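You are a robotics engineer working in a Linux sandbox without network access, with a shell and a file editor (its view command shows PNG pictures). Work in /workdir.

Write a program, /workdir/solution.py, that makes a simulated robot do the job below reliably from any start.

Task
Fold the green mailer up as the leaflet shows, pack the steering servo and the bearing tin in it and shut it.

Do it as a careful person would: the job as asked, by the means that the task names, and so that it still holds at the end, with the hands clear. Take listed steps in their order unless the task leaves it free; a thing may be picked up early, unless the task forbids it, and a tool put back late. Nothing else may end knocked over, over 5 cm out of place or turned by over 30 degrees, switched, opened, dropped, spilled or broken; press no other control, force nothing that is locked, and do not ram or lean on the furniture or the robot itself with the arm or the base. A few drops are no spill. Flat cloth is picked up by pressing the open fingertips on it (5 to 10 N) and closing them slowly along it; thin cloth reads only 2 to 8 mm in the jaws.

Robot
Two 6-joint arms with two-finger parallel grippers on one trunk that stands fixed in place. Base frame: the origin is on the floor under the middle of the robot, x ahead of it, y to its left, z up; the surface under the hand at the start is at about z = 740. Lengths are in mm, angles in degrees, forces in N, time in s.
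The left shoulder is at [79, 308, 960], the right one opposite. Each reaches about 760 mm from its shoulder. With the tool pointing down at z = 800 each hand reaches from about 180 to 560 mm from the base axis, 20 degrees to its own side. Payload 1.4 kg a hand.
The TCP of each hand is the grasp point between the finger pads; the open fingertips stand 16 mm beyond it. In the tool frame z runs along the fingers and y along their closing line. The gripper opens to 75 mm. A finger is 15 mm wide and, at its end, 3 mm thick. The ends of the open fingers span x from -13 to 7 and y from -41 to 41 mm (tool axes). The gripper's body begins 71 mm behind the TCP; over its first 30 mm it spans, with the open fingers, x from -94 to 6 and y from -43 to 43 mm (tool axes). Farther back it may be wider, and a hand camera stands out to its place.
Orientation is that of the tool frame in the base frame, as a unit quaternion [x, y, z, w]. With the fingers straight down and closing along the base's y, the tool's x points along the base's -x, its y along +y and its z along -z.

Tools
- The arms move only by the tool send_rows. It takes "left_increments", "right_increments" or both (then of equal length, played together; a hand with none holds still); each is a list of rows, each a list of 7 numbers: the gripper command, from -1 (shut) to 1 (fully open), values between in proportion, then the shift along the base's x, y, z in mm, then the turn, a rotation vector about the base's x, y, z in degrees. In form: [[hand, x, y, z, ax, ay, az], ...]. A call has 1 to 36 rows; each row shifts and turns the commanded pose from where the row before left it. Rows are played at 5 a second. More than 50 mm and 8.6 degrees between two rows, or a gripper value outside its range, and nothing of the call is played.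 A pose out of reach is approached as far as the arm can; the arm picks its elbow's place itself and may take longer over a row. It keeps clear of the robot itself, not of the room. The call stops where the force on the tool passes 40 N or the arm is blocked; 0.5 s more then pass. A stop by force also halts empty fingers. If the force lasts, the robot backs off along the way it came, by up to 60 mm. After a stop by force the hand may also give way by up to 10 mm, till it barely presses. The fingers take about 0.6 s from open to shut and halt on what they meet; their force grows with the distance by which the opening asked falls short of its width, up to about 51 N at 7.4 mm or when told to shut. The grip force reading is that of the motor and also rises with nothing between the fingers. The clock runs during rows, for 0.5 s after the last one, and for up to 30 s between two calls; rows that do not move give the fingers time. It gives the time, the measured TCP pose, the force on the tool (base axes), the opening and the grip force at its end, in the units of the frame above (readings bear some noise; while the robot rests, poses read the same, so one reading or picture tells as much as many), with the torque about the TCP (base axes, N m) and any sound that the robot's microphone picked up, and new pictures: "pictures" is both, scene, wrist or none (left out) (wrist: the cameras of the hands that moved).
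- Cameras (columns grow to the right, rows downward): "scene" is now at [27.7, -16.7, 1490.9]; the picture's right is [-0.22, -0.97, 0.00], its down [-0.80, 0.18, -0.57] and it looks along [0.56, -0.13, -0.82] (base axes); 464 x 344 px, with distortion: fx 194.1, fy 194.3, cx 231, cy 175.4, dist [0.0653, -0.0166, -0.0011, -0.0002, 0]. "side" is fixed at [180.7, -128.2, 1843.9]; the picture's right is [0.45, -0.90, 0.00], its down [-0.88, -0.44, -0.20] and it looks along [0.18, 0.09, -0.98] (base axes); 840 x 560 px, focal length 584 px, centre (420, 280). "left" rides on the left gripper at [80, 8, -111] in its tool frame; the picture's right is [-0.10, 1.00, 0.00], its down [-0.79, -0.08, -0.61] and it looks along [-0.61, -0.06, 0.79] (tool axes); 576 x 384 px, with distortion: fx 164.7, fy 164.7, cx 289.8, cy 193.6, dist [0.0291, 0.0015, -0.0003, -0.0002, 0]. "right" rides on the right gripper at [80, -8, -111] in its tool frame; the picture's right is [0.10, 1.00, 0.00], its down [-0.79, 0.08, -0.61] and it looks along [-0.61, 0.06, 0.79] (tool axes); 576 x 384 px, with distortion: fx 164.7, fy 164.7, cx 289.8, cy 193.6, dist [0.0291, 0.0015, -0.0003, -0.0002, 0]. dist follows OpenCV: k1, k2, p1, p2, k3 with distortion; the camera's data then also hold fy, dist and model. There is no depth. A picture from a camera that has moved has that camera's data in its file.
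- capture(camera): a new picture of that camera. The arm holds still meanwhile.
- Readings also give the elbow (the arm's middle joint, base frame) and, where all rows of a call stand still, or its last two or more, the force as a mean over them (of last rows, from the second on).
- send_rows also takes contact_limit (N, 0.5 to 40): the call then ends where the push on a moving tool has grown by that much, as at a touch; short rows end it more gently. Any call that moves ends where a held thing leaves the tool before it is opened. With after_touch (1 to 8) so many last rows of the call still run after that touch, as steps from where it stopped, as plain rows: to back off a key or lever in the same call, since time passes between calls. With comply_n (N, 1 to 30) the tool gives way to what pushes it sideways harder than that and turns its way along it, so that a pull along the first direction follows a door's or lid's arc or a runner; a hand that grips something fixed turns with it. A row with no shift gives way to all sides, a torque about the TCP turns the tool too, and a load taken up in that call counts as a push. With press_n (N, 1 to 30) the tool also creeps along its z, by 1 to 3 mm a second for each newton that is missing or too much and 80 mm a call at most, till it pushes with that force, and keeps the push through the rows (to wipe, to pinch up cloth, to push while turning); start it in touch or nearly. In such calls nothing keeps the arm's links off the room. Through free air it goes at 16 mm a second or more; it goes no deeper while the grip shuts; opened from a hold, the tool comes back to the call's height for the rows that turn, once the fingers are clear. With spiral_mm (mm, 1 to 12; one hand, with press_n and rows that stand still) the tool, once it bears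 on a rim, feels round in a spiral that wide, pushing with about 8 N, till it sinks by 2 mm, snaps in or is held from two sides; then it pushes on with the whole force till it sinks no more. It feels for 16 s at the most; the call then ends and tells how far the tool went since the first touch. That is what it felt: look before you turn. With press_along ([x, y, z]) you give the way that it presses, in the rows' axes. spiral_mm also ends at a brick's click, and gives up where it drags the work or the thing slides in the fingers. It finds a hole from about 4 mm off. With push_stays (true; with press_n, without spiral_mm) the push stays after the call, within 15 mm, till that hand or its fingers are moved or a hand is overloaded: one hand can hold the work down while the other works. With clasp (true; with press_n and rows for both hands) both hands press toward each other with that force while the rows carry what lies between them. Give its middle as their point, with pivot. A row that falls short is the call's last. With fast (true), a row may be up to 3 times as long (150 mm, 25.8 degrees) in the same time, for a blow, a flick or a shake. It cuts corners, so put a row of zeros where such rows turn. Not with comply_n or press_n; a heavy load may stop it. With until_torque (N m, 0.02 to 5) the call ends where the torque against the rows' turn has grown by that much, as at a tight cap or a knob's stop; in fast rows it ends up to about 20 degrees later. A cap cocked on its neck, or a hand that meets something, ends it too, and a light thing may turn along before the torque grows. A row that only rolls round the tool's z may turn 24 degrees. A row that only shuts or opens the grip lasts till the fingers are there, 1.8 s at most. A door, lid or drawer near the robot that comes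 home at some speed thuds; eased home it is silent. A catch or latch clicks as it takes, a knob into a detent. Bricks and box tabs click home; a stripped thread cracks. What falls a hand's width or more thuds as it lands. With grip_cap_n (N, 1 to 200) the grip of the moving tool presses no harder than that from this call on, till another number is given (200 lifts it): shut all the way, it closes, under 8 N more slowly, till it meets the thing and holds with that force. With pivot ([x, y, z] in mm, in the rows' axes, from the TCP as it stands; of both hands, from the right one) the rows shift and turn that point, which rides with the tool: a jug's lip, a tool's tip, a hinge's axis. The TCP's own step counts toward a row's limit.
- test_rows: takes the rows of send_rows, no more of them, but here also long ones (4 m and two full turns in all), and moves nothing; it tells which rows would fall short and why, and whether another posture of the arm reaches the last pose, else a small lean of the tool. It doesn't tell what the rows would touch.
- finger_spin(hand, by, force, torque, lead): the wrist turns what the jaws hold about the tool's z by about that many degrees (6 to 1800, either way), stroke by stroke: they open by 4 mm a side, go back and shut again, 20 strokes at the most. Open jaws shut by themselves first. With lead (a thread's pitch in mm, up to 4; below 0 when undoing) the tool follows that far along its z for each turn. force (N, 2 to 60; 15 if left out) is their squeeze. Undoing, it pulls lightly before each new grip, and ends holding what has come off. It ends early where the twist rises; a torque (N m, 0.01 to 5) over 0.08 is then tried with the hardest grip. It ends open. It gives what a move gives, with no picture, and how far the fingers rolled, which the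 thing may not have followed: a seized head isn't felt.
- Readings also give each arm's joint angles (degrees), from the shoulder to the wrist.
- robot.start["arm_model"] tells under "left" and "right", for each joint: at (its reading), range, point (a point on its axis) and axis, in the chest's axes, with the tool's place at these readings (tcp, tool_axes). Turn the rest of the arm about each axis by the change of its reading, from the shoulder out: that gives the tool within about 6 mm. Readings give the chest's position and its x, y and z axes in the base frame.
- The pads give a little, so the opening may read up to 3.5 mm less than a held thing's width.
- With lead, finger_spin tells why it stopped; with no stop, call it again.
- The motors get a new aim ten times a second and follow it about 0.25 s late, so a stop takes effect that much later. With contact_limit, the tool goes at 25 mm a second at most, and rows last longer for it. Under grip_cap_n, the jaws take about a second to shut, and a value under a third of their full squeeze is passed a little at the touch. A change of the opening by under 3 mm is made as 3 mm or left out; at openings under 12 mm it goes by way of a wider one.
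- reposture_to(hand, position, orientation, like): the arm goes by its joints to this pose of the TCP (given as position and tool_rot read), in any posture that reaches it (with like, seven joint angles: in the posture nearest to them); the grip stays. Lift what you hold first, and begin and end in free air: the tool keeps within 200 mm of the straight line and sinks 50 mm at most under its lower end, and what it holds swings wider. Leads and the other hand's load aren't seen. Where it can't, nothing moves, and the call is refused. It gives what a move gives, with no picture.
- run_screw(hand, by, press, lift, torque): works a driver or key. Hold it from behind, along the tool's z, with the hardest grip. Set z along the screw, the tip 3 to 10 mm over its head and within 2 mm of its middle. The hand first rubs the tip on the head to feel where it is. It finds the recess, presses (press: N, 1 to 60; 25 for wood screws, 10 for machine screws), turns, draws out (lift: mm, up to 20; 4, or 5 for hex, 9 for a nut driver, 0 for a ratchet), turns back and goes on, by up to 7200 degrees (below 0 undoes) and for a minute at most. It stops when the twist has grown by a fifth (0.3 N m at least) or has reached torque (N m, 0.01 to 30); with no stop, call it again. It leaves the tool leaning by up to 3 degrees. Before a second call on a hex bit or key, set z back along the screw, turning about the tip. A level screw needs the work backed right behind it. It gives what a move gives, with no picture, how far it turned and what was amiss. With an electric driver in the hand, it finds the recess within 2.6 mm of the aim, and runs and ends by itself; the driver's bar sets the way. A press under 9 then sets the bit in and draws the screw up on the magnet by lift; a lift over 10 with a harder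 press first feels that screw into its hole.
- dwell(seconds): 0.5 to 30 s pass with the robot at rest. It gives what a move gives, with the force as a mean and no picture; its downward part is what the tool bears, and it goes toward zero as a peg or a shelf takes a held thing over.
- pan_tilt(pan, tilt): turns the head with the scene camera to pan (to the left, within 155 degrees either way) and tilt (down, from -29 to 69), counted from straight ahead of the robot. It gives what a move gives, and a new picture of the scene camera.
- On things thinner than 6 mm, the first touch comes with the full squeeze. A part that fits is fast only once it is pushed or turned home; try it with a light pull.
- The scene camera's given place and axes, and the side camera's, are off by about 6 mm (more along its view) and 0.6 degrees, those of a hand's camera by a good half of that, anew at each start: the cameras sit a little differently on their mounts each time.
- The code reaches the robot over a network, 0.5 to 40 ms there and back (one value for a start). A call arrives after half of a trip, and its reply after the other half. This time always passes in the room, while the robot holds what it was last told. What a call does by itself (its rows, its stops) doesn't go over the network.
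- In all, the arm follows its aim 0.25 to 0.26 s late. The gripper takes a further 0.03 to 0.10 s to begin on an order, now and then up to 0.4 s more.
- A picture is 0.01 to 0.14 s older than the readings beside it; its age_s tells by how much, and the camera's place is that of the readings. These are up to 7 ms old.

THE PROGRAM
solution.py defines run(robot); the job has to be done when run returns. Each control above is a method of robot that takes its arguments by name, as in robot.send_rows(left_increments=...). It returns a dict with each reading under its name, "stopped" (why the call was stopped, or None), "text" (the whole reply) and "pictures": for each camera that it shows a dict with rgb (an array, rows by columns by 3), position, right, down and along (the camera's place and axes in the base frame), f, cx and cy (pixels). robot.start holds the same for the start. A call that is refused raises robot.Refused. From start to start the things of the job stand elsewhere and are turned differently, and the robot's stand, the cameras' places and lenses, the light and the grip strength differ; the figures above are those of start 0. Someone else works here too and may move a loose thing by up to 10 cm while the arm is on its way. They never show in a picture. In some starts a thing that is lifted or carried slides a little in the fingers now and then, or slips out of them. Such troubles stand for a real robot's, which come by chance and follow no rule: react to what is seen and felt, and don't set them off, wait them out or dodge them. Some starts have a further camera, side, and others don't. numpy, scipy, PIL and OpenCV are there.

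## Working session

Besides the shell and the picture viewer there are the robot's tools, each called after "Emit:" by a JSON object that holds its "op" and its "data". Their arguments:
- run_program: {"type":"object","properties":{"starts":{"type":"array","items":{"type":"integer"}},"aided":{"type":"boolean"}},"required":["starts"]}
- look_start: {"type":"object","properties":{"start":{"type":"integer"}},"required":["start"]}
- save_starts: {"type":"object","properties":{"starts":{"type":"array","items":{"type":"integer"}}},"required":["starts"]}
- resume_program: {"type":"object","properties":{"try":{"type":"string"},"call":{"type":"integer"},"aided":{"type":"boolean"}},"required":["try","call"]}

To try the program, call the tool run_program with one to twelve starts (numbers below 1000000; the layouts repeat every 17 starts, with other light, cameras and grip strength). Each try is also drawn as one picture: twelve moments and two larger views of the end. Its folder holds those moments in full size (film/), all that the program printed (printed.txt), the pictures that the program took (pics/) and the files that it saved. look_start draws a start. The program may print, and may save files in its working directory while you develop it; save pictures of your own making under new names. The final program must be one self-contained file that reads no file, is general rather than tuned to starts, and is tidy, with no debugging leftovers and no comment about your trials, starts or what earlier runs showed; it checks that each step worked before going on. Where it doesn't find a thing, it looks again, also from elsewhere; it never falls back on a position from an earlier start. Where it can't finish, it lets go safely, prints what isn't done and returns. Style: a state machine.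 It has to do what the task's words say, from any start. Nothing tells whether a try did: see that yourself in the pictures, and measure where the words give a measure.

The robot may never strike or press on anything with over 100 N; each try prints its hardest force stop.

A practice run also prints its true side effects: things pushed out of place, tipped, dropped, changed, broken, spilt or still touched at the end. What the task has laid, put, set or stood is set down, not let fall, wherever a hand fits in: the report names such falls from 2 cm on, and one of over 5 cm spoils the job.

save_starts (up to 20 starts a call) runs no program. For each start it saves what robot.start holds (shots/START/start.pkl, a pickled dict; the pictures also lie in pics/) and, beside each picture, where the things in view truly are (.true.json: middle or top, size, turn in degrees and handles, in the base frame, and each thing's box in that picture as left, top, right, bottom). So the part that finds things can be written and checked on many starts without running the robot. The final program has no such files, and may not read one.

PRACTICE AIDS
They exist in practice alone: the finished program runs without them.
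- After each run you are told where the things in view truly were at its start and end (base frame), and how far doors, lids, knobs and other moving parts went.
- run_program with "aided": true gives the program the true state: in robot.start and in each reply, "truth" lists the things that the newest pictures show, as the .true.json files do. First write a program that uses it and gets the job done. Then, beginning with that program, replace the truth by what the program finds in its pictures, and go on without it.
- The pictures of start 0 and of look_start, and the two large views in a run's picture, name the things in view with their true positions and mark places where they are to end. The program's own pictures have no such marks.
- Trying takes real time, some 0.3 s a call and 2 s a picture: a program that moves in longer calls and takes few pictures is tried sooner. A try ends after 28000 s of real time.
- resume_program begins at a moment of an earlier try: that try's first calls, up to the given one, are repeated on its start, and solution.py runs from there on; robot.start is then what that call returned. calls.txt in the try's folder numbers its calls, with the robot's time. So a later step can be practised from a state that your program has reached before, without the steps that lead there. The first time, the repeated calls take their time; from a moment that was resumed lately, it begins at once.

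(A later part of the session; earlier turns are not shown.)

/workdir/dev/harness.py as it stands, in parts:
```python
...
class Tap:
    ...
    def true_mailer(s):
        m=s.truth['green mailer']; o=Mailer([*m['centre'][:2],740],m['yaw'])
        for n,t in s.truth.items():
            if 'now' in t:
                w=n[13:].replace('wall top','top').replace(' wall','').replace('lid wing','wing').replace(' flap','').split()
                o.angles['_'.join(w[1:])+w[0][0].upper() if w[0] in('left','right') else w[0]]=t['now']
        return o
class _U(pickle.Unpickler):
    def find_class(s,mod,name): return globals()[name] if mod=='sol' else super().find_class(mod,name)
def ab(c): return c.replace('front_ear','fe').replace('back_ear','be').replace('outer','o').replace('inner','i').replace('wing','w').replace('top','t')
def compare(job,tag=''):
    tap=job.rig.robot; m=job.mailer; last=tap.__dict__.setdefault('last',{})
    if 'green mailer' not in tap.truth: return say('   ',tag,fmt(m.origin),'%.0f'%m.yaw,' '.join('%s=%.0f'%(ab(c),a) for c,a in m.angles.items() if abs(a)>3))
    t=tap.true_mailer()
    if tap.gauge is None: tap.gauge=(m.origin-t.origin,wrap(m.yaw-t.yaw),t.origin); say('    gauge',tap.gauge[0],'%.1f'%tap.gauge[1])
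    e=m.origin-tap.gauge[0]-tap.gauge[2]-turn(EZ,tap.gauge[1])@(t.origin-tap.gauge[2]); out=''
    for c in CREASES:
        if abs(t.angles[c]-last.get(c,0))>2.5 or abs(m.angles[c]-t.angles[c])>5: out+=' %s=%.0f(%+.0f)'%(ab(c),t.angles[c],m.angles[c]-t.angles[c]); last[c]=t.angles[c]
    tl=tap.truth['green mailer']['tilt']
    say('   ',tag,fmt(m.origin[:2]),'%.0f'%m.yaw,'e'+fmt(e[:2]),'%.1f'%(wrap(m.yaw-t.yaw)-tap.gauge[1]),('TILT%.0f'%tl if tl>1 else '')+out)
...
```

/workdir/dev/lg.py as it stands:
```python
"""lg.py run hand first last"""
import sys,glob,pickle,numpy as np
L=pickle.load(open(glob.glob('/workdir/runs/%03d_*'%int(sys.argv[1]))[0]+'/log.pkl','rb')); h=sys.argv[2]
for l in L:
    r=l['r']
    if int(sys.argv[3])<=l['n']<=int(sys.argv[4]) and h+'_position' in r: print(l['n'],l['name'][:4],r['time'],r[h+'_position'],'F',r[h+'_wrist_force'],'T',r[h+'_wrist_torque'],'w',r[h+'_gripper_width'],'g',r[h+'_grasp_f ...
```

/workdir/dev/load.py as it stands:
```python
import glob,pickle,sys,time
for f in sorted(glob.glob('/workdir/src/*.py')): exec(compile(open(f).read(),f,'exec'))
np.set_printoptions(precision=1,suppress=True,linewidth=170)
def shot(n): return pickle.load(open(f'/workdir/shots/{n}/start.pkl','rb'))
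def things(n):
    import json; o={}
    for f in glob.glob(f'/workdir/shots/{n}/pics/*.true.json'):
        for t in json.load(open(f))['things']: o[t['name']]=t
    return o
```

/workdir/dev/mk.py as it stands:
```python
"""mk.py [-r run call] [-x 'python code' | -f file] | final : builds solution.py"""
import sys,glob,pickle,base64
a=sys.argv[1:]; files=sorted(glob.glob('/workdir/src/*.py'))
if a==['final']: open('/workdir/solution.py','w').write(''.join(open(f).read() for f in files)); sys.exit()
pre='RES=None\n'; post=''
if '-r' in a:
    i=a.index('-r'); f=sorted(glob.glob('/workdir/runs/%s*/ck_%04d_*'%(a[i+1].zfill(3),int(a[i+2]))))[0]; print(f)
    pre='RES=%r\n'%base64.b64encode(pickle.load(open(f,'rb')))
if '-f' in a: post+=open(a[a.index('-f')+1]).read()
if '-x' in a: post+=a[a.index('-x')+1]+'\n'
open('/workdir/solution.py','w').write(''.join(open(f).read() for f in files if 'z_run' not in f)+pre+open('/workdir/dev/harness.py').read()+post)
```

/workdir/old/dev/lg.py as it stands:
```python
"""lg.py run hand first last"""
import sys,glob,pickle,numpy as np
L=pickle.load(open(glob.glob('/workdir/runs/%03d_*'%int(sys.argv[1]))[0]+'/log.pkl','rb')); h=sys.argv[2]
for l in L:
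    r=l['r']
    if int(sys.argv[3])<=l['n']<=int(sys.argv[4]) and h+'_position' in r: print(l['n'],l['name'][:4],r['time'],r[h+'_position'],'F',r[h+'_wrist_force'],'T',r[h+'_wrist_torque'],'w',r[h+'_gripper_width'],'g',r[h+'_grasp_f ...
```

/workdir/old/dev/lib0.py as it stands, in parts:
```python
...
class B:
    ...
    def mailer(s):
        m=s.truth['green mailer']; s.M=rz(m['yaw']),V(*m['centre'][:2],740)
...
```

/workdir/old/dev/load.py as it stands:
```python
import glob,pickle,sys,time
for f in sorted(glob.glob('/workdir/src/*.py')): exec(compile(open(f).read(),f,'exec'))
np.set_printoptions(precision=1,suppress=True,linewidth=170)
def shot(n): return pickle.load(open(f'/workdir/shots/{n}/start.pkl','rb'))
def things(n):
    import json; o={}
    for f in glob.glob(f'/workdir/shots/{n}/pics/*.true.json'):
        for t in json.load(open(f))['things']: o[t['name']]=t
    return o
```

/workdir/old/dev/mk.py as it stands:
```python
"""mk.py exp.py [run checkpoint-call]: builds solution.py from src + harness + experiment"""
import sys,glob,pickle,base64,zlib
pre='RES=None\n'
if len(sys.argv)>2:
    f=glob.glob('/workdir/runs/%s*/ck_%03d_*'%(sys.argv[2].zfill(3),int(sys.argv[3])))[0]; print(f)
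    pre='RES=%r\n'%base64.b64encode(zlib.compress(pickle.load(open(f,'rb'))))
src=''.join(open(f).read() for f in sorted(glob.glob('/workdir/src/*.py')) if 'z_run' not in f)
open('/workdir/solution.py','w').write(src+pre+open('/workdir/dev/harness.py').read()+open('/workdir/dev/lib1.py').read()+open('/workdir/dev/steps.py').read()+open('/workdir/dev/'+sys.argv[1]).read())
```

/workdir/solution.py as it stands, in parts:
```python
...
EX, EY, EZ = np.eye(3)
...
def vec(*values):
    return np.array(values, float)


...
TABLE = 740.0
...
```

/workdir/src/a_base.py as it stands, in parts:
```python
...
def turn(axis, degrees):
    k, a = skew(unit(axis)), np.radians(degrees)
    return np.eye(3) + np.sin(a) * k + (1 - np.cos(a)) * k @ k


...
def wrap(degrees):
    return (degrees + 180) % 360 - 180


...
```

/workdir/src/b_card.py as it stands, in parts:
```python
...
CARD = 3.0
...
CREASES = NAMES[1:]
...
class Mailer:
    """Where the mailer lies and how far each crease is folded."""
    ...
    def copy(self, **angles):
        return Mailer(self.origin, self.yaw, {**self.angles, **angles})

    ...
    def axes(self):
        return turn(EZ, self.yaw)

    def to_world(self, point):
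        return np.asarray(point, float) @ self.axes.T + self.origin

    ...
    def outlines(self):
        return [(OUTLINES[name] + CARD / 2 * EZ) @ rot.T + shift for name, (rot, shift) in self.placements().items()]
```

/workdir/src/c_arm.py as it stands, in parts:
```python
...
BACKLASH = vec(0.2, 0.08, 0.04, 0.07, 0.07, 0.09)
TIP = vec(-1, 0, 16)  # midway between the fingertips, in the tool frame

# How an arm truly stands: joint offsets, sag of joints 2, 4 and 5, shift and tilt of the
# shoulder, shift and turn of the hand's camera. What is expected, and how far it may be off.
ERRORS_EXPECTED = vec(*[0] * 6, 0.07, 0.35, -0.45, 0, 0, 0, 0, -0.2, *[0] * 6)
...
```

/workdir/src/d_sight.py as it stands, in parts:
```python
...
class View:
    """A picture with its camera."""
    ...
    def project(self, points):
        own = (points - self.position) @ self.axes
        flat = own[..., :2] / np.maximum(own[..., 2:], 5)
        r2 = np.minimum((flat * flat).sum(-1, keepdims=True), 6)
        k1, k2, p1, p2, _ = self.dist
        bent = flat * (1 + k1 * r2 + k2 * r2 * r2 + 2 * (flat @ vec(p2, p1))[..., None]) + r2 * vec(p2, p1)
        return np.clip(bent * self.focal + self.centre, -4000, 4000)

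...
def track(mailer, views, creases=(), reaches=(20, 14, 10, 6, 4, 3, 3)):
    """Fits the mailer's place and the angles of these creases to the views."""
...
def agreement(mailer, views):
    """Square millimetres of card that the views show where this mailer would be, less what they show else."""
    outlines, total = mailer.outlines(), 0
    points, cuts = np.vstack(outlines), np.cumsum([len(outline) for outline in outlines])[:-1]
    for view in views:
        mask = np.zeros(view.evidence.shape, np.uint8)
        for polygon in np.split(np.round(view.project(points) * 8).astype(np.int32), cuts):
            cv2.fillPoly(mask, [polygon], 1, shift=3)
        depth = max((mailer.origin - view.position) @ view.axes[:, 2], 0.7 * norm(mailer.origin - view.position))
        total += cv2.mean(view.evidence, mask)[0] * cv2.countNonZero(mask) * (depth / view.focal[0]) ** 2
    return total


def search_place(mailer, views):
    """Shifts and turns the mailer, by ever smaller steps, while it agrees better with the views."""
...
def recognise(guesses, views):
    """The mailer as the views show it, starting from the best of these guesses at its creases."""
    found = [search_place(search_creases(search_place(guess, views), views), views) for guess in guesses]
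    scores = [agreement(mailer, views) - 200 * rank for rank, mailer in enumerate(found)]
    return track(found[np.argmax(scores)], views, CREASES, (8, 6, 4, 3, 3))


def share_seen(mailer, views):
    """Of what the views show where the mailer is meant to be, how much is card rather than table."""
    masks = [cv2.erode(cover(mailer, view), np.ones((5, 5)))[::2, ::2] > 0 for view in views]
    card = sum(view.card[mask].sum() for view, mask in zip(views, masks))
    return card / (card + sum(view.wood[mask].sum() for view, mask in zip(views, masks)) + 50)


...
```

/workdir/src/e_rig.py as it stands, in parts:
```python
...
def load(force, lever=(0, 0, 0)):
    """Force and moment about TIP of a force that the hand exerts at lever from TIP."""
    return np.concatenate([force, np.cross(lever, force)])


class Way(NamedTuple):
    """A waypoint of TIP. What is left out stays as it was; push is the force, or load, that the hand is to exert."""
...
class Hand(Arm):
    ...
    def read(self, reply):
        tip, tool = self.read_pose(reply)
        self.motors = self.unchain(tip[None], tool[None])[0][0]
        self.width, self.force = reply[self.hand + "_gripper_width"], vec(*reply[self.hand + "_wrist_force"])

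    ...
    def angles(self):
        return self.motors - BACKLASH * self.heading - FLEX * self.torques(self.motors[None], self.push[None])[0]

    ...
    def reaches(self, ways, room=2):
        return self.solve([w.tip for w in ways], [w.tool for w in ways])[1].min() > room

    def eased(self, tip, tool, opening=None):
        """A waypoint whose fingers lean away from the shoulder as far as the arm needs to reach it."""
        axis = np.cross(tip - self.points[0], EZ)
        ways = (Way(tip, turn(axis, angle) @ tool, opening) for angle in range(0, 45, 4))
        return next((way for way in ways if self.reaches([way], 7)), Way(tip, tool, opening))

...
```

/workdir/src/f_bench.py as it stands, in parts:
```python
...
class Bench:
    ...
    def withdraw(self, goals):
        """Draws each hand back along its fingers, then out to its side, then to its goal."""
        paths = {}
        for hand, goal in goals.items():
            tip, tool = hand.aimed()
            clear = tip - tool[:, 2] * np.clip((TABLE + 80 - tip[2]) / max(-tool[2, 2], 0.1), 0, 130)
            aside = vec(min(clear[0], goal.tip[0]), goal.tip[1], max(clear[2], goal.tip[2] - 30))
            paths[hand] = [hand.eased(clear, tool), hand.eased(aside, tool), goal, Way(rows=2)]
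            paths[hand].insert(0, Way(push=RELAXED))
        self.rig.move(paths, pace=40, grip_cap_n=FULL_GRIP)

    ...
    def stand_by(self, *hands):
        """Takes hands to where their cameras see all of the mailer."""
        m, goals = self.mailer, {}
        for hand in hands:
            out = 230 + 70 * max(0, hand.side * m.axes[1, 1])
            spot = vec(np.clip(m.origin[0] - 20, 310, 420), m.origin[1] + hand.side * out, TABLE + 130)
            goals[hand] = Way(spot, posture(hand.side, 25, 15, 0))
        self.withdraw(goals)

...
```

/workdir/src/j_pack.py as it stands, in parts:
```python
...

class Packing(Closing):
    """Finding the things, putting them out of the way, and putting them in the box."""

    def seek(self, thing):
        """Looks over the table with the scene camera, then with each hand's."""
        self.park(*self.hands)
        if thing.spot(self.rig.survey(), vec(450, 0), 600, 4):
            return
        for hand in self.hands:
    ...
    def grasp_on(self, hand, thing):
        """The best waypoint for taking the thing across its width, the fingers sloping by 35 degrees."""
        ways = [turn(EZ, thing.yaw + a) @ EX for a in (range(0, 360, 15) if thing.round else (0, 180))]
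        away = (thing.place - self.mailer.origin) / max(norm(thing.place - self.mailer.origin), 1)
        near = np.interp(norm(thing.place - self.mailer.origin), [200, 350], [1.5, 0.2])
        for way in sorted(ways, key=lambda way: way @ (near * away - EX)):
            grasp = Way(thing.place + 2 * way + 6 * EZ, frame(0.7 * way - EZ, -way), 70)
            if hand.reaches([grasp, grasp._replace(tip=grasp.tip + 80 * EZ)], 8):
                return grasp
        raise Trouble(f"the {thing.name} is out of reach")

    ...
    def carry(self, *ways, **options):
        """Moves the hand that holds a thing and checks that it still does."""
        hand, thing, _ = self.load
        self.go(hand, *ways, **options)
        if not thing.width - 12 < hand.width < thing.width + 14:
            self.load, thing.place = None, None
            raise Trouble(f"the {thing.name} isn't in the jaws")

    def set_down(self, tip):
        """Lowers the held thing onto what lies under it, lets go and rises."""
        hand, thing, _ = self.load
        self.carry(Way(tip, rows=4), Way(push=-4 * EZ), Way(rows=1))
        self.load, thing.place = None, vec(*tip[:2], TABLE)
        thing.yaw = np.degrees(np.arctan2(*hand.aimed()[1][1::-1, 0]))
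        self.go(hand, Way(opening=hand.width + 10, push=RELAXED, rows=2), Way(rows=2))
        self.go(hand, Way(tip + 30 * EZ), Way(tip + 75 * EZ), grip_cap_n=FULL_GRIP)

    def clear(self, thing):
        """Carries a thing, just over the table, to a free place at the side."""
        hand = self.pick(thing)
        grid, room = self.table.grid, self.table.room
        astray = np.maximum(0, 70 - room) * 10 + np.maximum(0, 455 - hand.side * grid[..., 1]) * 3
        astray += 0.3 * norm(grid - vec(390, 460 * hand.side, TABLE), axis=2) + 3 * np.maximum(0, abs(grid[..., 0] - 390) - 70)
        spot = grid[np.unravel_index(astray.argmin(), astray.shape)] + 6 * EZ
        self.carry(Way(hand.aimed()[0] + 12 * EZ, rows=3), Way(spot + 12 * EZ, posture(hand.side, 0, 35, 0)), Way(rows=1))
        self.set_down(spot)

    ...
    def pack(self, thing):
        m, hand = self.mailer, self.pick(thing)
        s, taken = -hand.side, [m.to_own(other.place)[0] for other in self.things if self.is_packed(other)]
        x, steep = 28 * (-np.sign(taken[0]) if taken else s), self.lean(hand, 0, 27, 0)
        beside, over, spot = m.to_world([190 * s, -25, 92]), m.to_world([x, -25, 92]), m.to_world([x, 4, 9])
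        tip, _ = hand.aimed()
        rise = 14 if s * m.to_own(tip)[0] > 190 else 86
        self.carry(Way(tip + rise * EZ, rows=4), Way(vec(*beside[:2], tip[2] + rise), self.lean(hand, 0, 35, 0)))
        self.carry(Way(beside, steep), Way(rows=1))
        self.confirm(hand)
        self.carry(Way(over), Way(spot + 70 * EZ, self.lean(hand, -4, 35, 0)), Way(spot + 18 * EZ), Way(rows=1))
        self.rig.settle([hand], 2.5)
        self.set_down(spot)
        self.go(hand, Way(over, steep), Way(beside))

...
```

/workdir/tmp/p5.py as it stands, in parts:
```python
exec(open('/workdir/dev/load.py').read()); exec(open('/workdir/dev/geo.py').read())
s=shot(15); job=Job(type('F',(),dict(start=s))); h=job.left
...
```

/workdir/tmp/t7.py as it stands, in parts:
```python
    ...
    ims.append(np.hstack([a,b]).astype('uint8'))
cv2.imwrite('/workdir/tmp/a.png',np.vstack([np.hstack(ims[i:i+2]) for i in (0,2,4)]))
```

```bash
cd /workdir; cat > dev/ed.py <<'E'
def sub(f,a,b):
    import glob
    f=glob.glob('/workdir/src/%s*'%f)[0] if len(f)==1 else f
    s=open(f).read(); assert s.count(a)==1,(f,a,s.count(a)); open(f,'w').write(s.replace(a,b))
E
python3 - <<'E'
exec(open('/workdir/dev/ed.py').read())
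sub('f',"vec(min(clear[0], goal.tip[0]), goal.tip[1]","vec(min(clear[0], 400), goal.tip[1]")
sub('f',"""            out = 230 + 70 * max(0, hand.side * m.axes[1, 1])
            spot = vec(np.clip(m.origin[0] - 20, 310, 420), m.origin[1] + hand.side * out, TABLE + 130)""",
"""            out = 230 + 70 * max(0, hand.side * m.axes[1, 1]) + max(0, hand.side * m.origin[1])
            spot = vec(np.clip(m.origin[0] - 20, 310, 420), hand.side * out, TABLE + 130)""")
sub('j',"norm(grid - vec(390, 460 * hand.side, TABLE), axis=2) + 3 * np.maximum(0, abs(grid[..., 0] - 390) - 70)","norm(grid - vec(405, 460 * hand.side, TABLE), axis=2) + 3 * np.maximum(0, abs(grid[..., 0] - 430) - 35)")
sub('j',"""            if hand.reaches([grasp, grasp._replace(tip=grasp.tip + 80 * EZ)], 8):""",
"""            above = grasp._replace(tip=grasp.tip + 80 * EZ)
            if hand.reaches([grasp, above], 8) and (above.tip + above.tool @ CAMERA)[0] > STAND + 60:""")
sub('c',"TIP = vec(-1, 0, 16)  # midway between the fingertips, in the tool frame\n","""TIP = vec(-1, 0, 16)  # midway between the fingertips, in the tool frame
CAMERA = vec(87, 0, -136)  # the middle of the hand camera's housing, from TIP
STAND = 170  # how far ahead the robot's own stand reaches
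""")
E
(python3 dev/dry.py "[0,5,16]" crack_front > tmp/d1.txt 2>&1 &  python3 dev/dry.py "[7,10,14]" crack_front > tmp/d2.txt 2>&1; wait); cut -c1-330 tmp/d1.txt tmp/d2.txt
python3 dev/mk.py -x "STOP=lambda job: job.state[0]=='fold_front'"
```

```text
0 learn clear clear slide spin crack_front
5 learn clear clear slide spin slide crack_front
16 learn clear clear slide spin slide crack_front
  clear>pick>approach:87 R.body 8@6/11#5
  inspect>stand_by>withdraw:52 R.body 12@16/25#5
{'clear': (499, 380)}
7 learn clear slide spin crack_front
10 learn clear slide spin crack_front
14 learn clear clear spin slide crack_front
  park>withdraw:52 R.J4 5@0/16#7
  clear>pick>approach:87 R.body 9@6/11#14
  inspect>stand_by>withdraw:52 R.body 16@16/25#14
{'clear': (499, 380)}
```

```bash
cd /workdir; python3 - <<'E'
exec(open('/workdir/dev/ed.py').read())
sub('f',"np.clip(m.origin[0] - 20, 310, 420)","np.clip(m.origin[0] - 20, 335, 420)")
sub('e','''        """A waypoint whose fingers lean away from the shoulder as far as the arm needs to reach it."""
''','''        """A waypoint in free air, moved off the robot's stand and leant away from the shoulder as far as needed."""
        camera = tip + tool @ CAMERA
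        tip = tip + max(0, STAND + 55 - camera[0]) * (camera[2] < 970) * EX
''')
E
(python3 dev/dry.py "[5]" > tmp/d1.txt 2>&1 &  python3 dev/dry.py "[14,16]" crack_front > tmp/d2.txt 2>&1; wait); grep "body\|pair\|learn" tmp/d1.txt tmp/d2.txt | cut -c1-200
python3 dev/mk.py -x "STOP=lambda job: job.state[0]=='fold_front'"
```

```text
tmp/d1.txt:5 learn clear clear slide spin slide crack_front fold_front crack_back raise_back shift fold_back shift fold_ears fold_ears make_side make_side fold_wing fold_wing pack pack crack_tuck shut
tmp/d1.txt:  inspect>stand_by>withdraw:52 R.body 25@16/25#5
tmp/d1.txt:  crack_front:31 R.body 22@12/14#5
tmp/d1.txt:  crack_front:32 R.body 20@0/7#5
tmp/d2.txt:14 learn clear clear spin slide crack_front
tmp/d2.txt:16 learn clear clear slide spin slide crack_front
```

Emit:
{"op": "run_program", "data": {"starts": [15], "aided": true}}

```text
start 15: the program ran to its end; ended at 299 s after 156 calls; force stops 1, the hardest at 40 N; side effects: none; picture: runs/053_start15/film.png
truly, at the start (base frame, mm): green mailer middle [364.0, -44.0, 741.0], turned -73.0 degrees; steering servo middle [481.0, 223.0, 750.0], turned -75.0 degrees; green mailer inside top [367.0, -43.0, 743.0], turned -73.0 degrees; bearing tin middle [467.0, -410.0, 748.0], turned -74.0 degrees; green mailer left outer wall middle [328.0, 71.0, 741.0], turned to -0.0 degrees (shut 90.0, open 0.0); green mailer left wall top middle [318.0, 102.0, 741.0], turned to 0.0 degrees (shut 90.0, open 0.0); green mailer left inner wall middle [308.0, 133.0, 741.0], turned to 0.0 degrees (shut 90.0, open 0.0); green mailer left back ear middle [409.0, 86.0, 741.0], turned to 0.0 degrees (shut 90.0, open 0.0); green mailer left front ear middle [252.0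, 37.0, 741.0], turned to -0.0 degrees (shut 90.0, open 0.0); green mailer back wall middle [443.0, -19.0, 741.0], turned to -0.0 degrees (shut 90.0, open 0.0); green mailer front wall middle [284.0, -69.0, 741.0], turned to 0.0 degrees (shut 90.0, open 0.0); green mailer left lid wing middle [492.0, 102.0, 741.0], turned to 0.0 degrees (shut 90.0, open 0.0); green mailer lid middle [521.0, 5.0, 741.0], turned to -0.0 degrees (shut 90.0, open 0.0); green mailer right outer wall middle [400.0, -159.0, 741.0], turned to -0.0 degrees (shut 90.0, open 0.0); green mailer right back ear middle [475.0, -126.0, 741.0], turned to 0.0 degrees (shut 90.0, open 0.0); green mailer right front ear middle [318.0, -175.0, 741.0], turned to -0.0 degrees (shut 90.0, open 0.0)
truly, at the end (base frame, mm): green mailer middle [364.0, -44.0, 741.0], turned -73.0 degrees; steering servo middle [412.0, 457.0, 750.0], turned 6.0 degrees; green mailer inside top [367.0, -43.0, 743.0], turned -73.0 degrees; bearing tin middle [467.0, -410.0, 748.0], turned -74.0 degrees; green mailer right inner wall middle [419.0, -221.0, 741.0], turned to 0.0 degrees (shut 90.0, open 0.0); green mailer right front ear middle [318.0, -175.0, 741.0], turned to -0.0 degrees (shut 90.0, open 0.0); green mailer right wall top middle [409.0, -191.0, 741.0], turned to 0.0 degrees (shut 90.0, open 0.0); green mailer left inner wall middle [308.0, 133.0, 741.0], turned to 0.0 degrees (shut 90.0, open 0.0); green mailer right outer wall middle [400.0, -159.0, 741.0], turned to -0.0 degrees (shut 90.0, open 0.0); green mailer left wall top middle [318.0, 102.0, 741.0], turned to 0.0 degrees (shut 90.0, open 0.0); green mailer left back ear middle [409.0, 86.0, 741.0], turned to 0.0 degrees (shut 90.0, open 0.0); green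 mailer left outer wall middle [328.0, 71.0, 741.0], turned to -0.0 degrees (shut 90.0, open 0.0); green mailer right back ear middle [475.0, -126.0, 741.0], turned to 0.0 degrees (shut 90.0, open 0.0); green mailer left lid wing middle [492.0, 102.0, 741.0], turned to 0.0 degrees (shut 90.0, open 0.0); green mailer front wall middle [284.0, -69.0, 741.0], turned to 0.0 degrees (shut 90.0, open 0.0); green mailer left front ear middle [252.0, 37.0, 741.0], turned to -0.0 degrees (shut 90.0, open 0.0)
truly, parts that move: green mailer left outer wall turns from 90 (shut) to 0 (open) degrees: -0 at the start, -0 to -0 on the way, -0 at the end; green mailer left wall top turns from 90 (shut) to 0 (open) degrees: 0 at the start, 0 to 0 on the way, 0 at the end; green mailer left inner wall turns from 90 (shut) to 0 (open) degrees: 0 at the start, 0 to 0 on the way, 0 at the end; green mailer left back ear turns from 90 (shut) to 0 (open) degrees: 0 at the start, 0 to 0 on the way, 0 at the end; green mailer left front ear turns from 90 (shut) to 0 (open) degrees: -0 at the start, -0 to -0 on the way, -0 at the end; green mailer back wall turns from 90 (shut) to 0 (open) degrees: -0 at the start, -0 to -0 on the way, -0 at the end; green mailer front wall turns from 90 (shut) to 0 (open) degrees: 0 at the start, 0 to 0 on the way, 0 at the end; green mailer left lid wing turns from 90 (shut) to 0 (open) degrees: 0 at the start, 0 to 0 on the way, 0 at the end
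156 END ('give_up', 'slide')
```

```bash
cd /workdir; cat runs/053*/log.txt
```

```text
0 learn
    spot 42 steer 600 0.71 (470,224) e(-11,1) -1
    spot 42 beari 600 0.66 (458,-408) e(-9,2)
    table 195.0 690.0
    gauge [-9.1  2.9  0.5] 0.4
     (355,-41) -73 e(0,0) 0.0 
     (355,-41) -73 e(0,0) 0.1 
46 clear steering servo
    spot 54 steer 10 0.82 (470,229) e(-2,3) -5
    59 clear>set_down>go_ in row 3 (left hand): the force on the tool passed its limit at 40 N (th
  !! 59 clear: stopped in row 3 (left hand): the force on the tool passed its limit at 40 N (the readings are from after the stop); the commanded pose is now the measured one
59 recover
     (355,-41) -73 e(0,1) 0.1 
66 slide
  !! 68 slide: the mailer has moved
68 recover
     (355,-41) -72 e(0,0) 0.1  iL=0(+5)
75 slide
  !! 77 slide: the mailer has moved
77 recover
     (355,-41) -72 e(-0,1) 0.1  tL=0(-6) iL=0(+6)
84 slide
  !! 86 slide: the mailer has moved
86 recover
     (355,-41) -73 e(0,1) 0.1  tL=0(-7) iL=0(+7)
93 slide
  !! 95 slide: the mailer has moved
95 recover
     (355,-41) -73 e(0,0) 0.1  tL=0(-8) iL=0(+8)
102 slide
  !! 104 slide: the mailer has moved
104 recover
     (355,-41) -73 e(0,0) 0.1  tL=0(-8) iL=0(+8)
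111 slide
  !! 113 slide: the mailer has moved
113 recover
     (355,-41) -72 e(0,0) 0.1  tL=0(-8) iL=0(+8)
120 slide
  !! 122 slide: the mailer has moved
122 recover
     (355,-41) -73 e(-0,0) 0.1  tL=0(-8) iL=0(+8)
129 slide
  !! 131 slide: the mailer has moved
131 recover
     (355,-41) -73 e(0,0) 0.1  tL=0(-7) iL=0(+7)
138 slide
  !! 140 slide: the mailer has moved
140 recover
     (355,-41) -72 e(0,0) 0.1  tL=0(-6) iL=0(+6)
147 slide
  !! 149 slide: the mailer has moved
149 recover
     (355,-41) -73 e(0,0) 0.1  tL=0(-6) iL=0(+6)
156 slide
156 END ('give_up', 'slide')
```

```bash
cd /workdir; python3 dev/lg.py 53 left 54 60; ls runs/053*/pics | head -8; cat runs/053*/pics/068_left.json | head -c 600; cat > dev/ob.py <<'E'
exec(open('/workdir/dev/load.py').read())
import json
def rundir(r): return glob.glob('/workdir/runs/%03d_*'%r)[0]
def obs(r): return pickle.load(open(rundir(r)+'/obs.pkl','rb'))
def base(r):
    L=pickle.load(open(rundir(r)+'/log.pkl','rb')); return L[0]['n']
def view(r,n,O=None):
    _,_,cam,pos,axes=next(o for o in O or obs(r) if o[0]=='view' and o[1]==n)
    f=(glob.glob(rundir(r)+'/pics/%03d_%s.png'%(n,cam)))[0]; j=json.load(open(f[:-3]+'json'))
    j=j.get('camera',j) if isinstance(j.get('camera'),dict) else j
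    v=View(dict(j,rgb=cv2.imread(f)[...,::-1].copy())); v.position,v.axes=pos,axes; v.cam=cam; v.n=n; return v
def draw(v,*ms,s=1.5,ev=False):
    im=(255*(v.rgb[...,::-1]/255)**.75).astype('uint8') if not ev else cv2.cvtColor(((v.evidence+1)*127).astype('uint8'),cv2.COLOR_GRAY2BGR)
    im=cv2.resize(im,None,fx=s,fy=s,interpolation=cv2.INTER_CUBIC)
    for m,c in zip(ms,[(0,0,255),(255,0,255),(0,255,255)]):
        for o in m.outlines(): cv2.polylines(im,[np.round(((v.project(o)+.5)*s-.5)*8).astype(np.int32)],True,c,1,cv2.LINE_AA,3)
    cv2.putText(im,str(v.n),(4,16),0,.55,(0,0,255),2); return im
def sheet(ims,n=2,f='/workdir/tmp/a.png'):
    H=max(i.shape[0] for i in ims); W=max(i.shape[1] for i in ims)
    ims=[np.pad(i,((0,H-i.shape[0]),(0,W-i.shape[1]),(0,0))) for i in ims]; ims+=[0*ims[0]]*(-len(ims)%n)
    cv2.imwrite(f,np.vstack([np.hstack(ims[i:i+n]) for i in range(0,len(ims),n)]))
def truth_of(T,gauge):
    exec(open('/workdir/dev/harness.py').read().split('class _U')[0],globals()); t=Tap.__new__(Tap); t.__dict__['truth']=T; m=t.true_mailer()
    return Mailer(gauge[0]+gauge[2]+turn(EZ,gauge[1])@(m.origin-gauge[2]),m.yaw+gauge[1],m.angles)
E
cat > tmp/t.py <<'E'
exec(open('/workdir/dev/ob.py').read())
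O=obs(53); c=[o for o in O if o[0]=='confirm'][0]; v=view(53,c[1]); m=Mailer(*c[2]); f=search_place(m,[v]); print(f.origin-m.origin,f.yaw-m.yaw,agreement(m,[v]),agreement(f,[v]))
sheet([draw(v,m,f,s=1.2),draw(v,m,f,ev=True,s=1.2)])
E
python3 tmp/t.py
```

```text
55 send 90.8 [476.4, 234.5, 758.7] F [0.3, -1.5, 1.7] T [0.1, 0.09, 0.04] w 72.0 g 0.0 {} 
56 send 95.8 [476.1, 234.9, 757.2] F [-1.2, -0.5, 2.0] T [0.08, -0.01, -0.02] w 31.4 g 16.6 {} 
57 send 99.7 [399.4, 452.8, 764.4] F [3.3, 2.1, -1.5] T [-0.07, 0.03, -0.07] w 31.4 g 16.5 {} 
58 send 101.5 [400.2, 455.0, 755.9] F [-1.3, -1.2, 7.8] T [0.06, 0.08, 0.01] w 31.2 g 16.0 {} 
59 send 102.5 [400.0, 454.1, 753.7] F [-1.1, -1.0, 1.9] T [0.08, -0.02, 0.03] w 41.3 g 0.0 {} stopped in row 3 (left hand): the force on the too
60 send 104.1 [400.1, 450.3, 754.4] F [1.1, 0.5, 1.8] T [0.11, -0.01, 0.01] w 54.7 g 0.0 {} 
000_left.json
000_left.png
000_right.json
000_right.png
000_scene.json
000_scene.png
000_side.json
000_side.pngcat: 'runs/053*/pics/068_left.json': No such file or directory
Traceback (most recent call last):
  File "/workdir/tmp/t.py", line 2, in <module>
    O=obs(53); c=[o for o in O if o[0]=='confirm'][0]; v=view(53,c[1]); m=Mailer(*c[2]); f=search_place(m,[v]); print(f.origin-m.origin,f.yaw-m.yaw,agreement(m,[v]),agreement(f,[v]))
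                                                         ~~~~^^^^^^^^^
  File "<string>", line 9, in view
IndexError: list index out of range
```

```bash
cd /workdir; ls runs/053*/pics | grep png | tr '\n' ' '; sed -n 55,72p runs/053*/calls.txt | cut -c1-250; python3 - <<'E'
import pickle,glob
L=pickle.load(open(glob.glob('/workdir/runs/053*')[0]+'/log.pkl','rb'))
print(L[59]['r']['stopped']); print({k:v for k,v in L[59]['r'].items() if k!='truth' and 'right' not in k})
E
```

```text
000_left.png 000_right.png 000_scene.png 000_side.png 002_scene.png 003_scene.png 005_left.png 008_left.png 010_left.png 013_left.png 015_left.png 018_left.png 020_left.png 023_left.png 025_left.png 029_right.png 032_right.png 034_right.png 037_right.png 039_right.png 042_right.png 044_right.png 047_right.png 049_right.png 052_scene.png 054_scene.png 055_left.png 056_right.png 066_left.png 077_scene.png 079_scene.png 080_left.png 081_right.png 084_right.png 088_scene.png 090_scene.png 091_left.png 092_right.png 095_right.png 099_scene.png 101_scene.png 102_left.png 103_right.png 105_right.png 109_scene.png 111_scene.png 112_left.png 113_right.png 115_right.png 119_scene.png 121_scene.png 122_left.png 123_right.png 125_right.png 129_scene.png 131_scene.png 132_left.png 133_right.png 135_right.png 139_scene.png 141_scene.png 142_left.png 143_right.png 145_right.png 149_scene.png 151_scene.png 152_left.png 153_right.png 155_right.png 159_scene.png 161_scene.png 162_left.png 163_right.png 165_right.png 169_scene.png 171_scene.png 172_left.png 173_right.png 175_right.png 179_scene.png 181_scene.png 182_left.png 183_right.png 55 90.8 s send_rows
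56 95.8 s send_rows
57 99.7 s send_rows
58 101.5 s send_rows
59 102.5 s send_rows
60 104.1 s send_rows
61 107.7 s send_rows
62 107.7 s capture
63 111.2 s send_rows
64 111.2 s capture
65 111.2 s capture
66 111.3 s capture
67 119.3 s send_rows
68 119.4 s capture
69 120.9 s send_rows
70 126.8 s send_rows
71 126.9 s capture
72 130.3 s send_rows
stopped in row 3 (left hand): the force on the tool passed its limit at 40 N (the readings are from after the stop); the commanded pose is now the measured one
{'stopped': 'stopped in row 3 (left hand): the force on the tool passed its limit at 40 N (the readings are from after the stop); the commanded pose is now the measured one', 'time': 102.5, 'left_position': [400.0, 454.1, 753.7], 'left_tool_rot': [-0.018, 0.958, -0.005, 0.285], 'left_wrist_force': [-1.1, -1.0, 1.9], 'left_wrist_torque': [0.08, -0.02, 0.03], 'left_gripper_width': 41.3, 'left_grasp_force': 0.0, 'left_joint angles': [-28.5, 29.1, 0.0, 130.8, -9.8, 74.9, -22.3], 'left_elbow': [189.7, 371.0, 1191.0], "left joints allow a turn about the tool's z of": [90.0, -150.0], 'chest position': [0.1, -0.0, 959.9], 'chest axes': [[1.0, 0.0, 0.0001], [0.0, 1.0, 0.0001], [-0.0001, -0.0001, 1.0]], 'head pan, tilt': [0.0, 62.0], 'stops so far': '1, the hardest at 40 N', 'stopped in row 3 (left hand)': 'the force on the tool passed its limit at 40 N (the readings are from after the stop); the commanded pose is now the measured one'}
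```

```bash
cd /workdir; python3 - <<'E'
exec(open('/workdir/dev/ed.py').read())
sub('j',"thing.place + 2 * way + 6 * EZ","thing.place + way + GRIP_HEIGHT * EZ")
sub('j',"""self.carry(Way(tip, rows=4), Way(push=-4 * EZ), Way(rows=1))""","""self.carry(Way(tip - EZ, rows=4), Way(rows=1))""")
sub('j',"Way(opening=hand.width + 10, push=RELAXED, rows=2), Way(rows=2))","Way(opening=hand.width + 10, rows=1), Way(rows=3))")
sub('j',"astray.shape)] + 6 * EZ","astray.shape)] + GRIP_HEIGHT * EZ")
sub('j',"m.to_world([x, 4, 9])","m.to_world([x, 4, CARD + GRIP_HEIGHT])")
sub('j',"class Packing(","GRIP_HEIGHT = 7.5  # of the fingertips over what a thing lies on\n\n\nclass Packing(")
sub('dev/ob.py',"f=(glob.glob(rundir(r)+'/pics/%03d_%s.png'%(n,cam)))[0]","f=picfile(r,n)")
sub('dev/ob.py',"def view(","""_P={}
def picfile(r,n):
    if r not in _P:
        L=pickle.load(open(rundir(r)+'/log.pkl','rb')); ns=[l['n'] for l in L if l['name'] in('capture','pan_tilt')]
        fs=sorted(glob.glob(rundir(r)+'/pics/*.png'),key=lambda f:int(f.split('/')[-1].split('_')[0])); _P[r]=dict(zip(ns[::-1],fs[::-1]))
    return _P[r][n]
def view(""")
E
python3 tmp/t.py
```

```text
[10. 58.  0.] -18.39999999999999 70912.85926256885 90094.54208911286
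```

View /workdir/tmp/a.png

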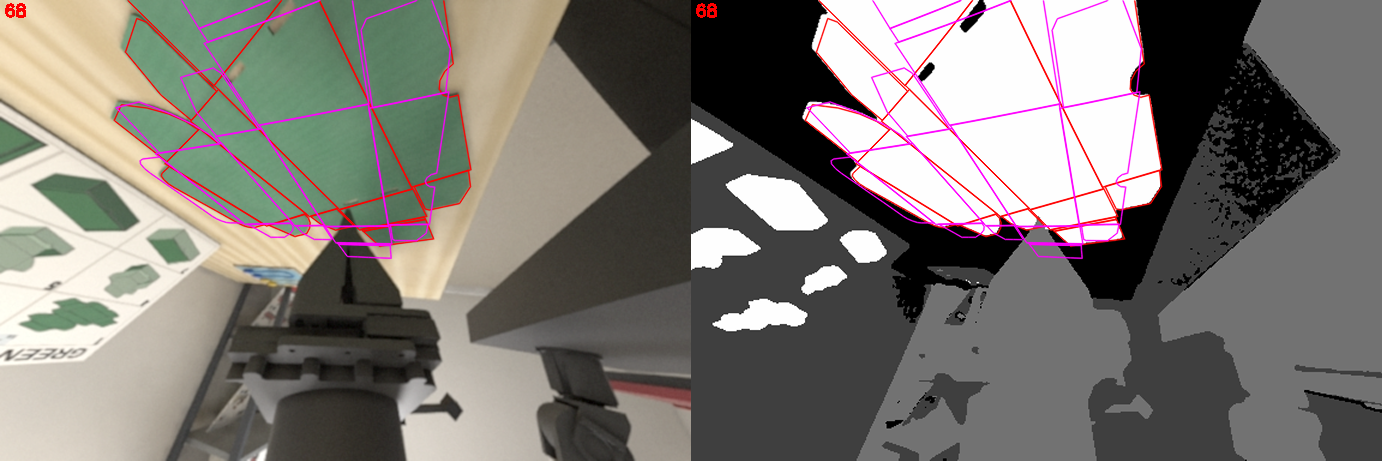

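```bash
cd /workdir; python3 - <<'E'
exec(open('/workdir/dev/ed.py').read())
sub('d',"""        depth = max((mailer.origin - view.position) @ view.axes[:, 2], 0.7 * norm(mailer.origin - view.position))
        total += cv2.mean(view.evidence, mask)[0] * cv2.countNonZero(mask) * (depth / view.focal[0]) ** 2
""","""        pixel = 1.2 * (view.position[2] - TABLE) / view.focal[0]
        total += cv2.mean(view.evidence, mask)[0] * cv2.countNonZero(mask) * pixel**2
""")
E
python3 tmp/t.py
cat > dev/reobs.py <<'E'
"""reobs.py run [n..]: replays observe/confirm calls"""
exec(open('/workdir/dev/ob.py').read())
r=int(sys.argv[1]); O=obs(r); want=list(map(int,sys.argv[2:])); ims=[]
def ab(c): return c.replace('front_ear','fe').replace('back_ear','be').replace('outer','o').replace('inner','i').replace('wing','w').replace('top','t')
for o in O:
    if want and o[1] not in want: continue
    if o[0]=='confirm':
        v=view(r,o[1],O); m=Mailer(*o[2]); f=search_place(m,[v]); print(o[1],'confirm',f.origin-m.origin,'%.1f gain %.0f of %.0f'%(f.yaw-m.yaw,agreement(f,[v])-agreement(m,[v]),agreement(m,[v]))); ims.append(draw(v,m,f,s=1))
    if o[0]=='observe':
        vs=[view(r,n,O) for n in range(o[1]-o[2]+1,o[1]+1)]; t0=time.process_time(); f=recognise([Mailer(*g) for g in o[3]],vs); dt=time.process_time()-t0
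        t=truth_of(o[4],o[5]) if 'green mailer' in o[4] else Mailer(*o[3][0])
        print(o[1],'observe %.1fs share %.3f'%(dt,share_seen(f,vs)),f.origin-t.origin,'%.1f'%wrap(f.yaw-t.yaw),'score-truth %.0f'%(agreement(f,vs)-agreement(t,vs)),' '.join('%s=%.0f(%+.0f)'%(ab(c),t.angles[c],f.angles[c]-t.angles[c]) for c in CREASES if abs(f.angles[c]-t.angles[c])>3))
        ims+=[draw(v,f,s=1.24 if v.cam=='scene' else 1) for v in vs]
if want: sheet(ims,3)
E
python3 dev/reobs.py 53 46 66 75 68;  python3 dev/mk.py -x "STOP=lambda job: job.state[0]=='fold_front'"
```

```text
[ 0. -2.  0.] 0.0 74555.10113169621 75166.29774456705
46 observe 1.9s share 0.997 [0.2 0.3 0. ] 0.1 score-truth -61 
66 observe 3.3s share 0.998 [0.1 0.5 0. ] 0.1 score-truth -78 tL=0(-4) iL=0(+4)
68 confirm [ 0. -2.  0.] 0.0 gain 611 of 74555
75 observe 3.2s share 0.998 [0.1 0.5 0. ] 0.1 score-truth -153 tL=0(-5) iL=0(+5)
```

View /workdir/tmp/a.png

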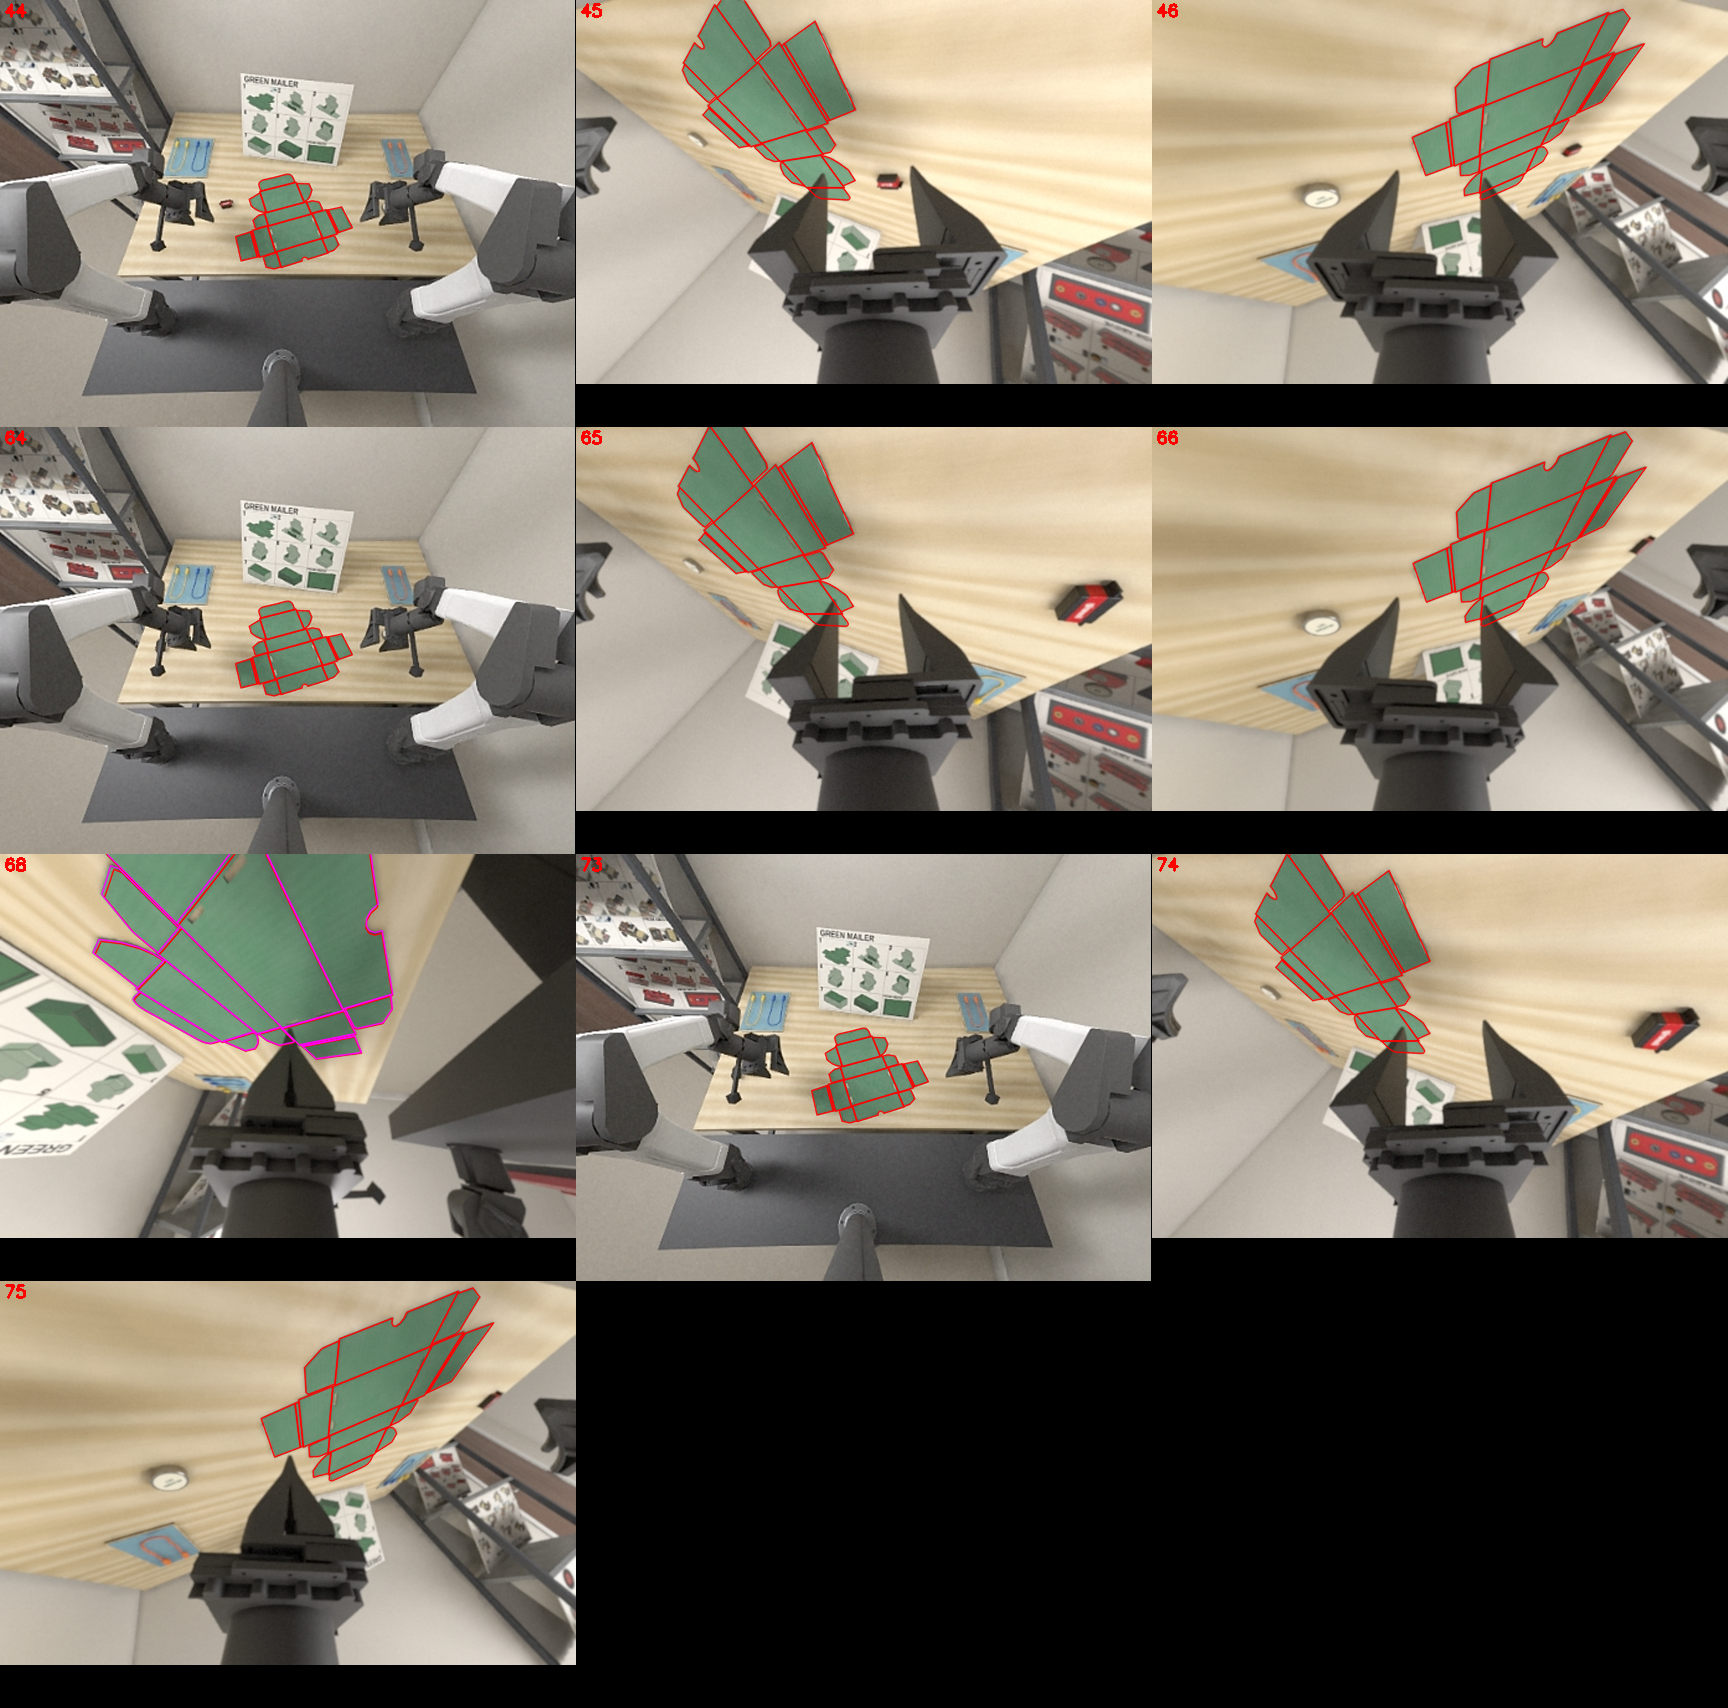

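```bash
cd /workdir; python3 - <<'E'
exec(open('/workdir/dev/ed.py').read())
sub('d',"""    return track(found[np.argmax(scores)], views, CREASES, (8, 6, 4, 3, 3))""","""    wide = [name for name in CREASES if "top" not in name]
    return track(found[np.argmax(scores)], views, wide, (8, 6, 4, 3, 3))""")
E
python3 dev/mk.py -x "STOP=lambda job: job.tries['recover',]>=3"
```

```text
(no output)
```

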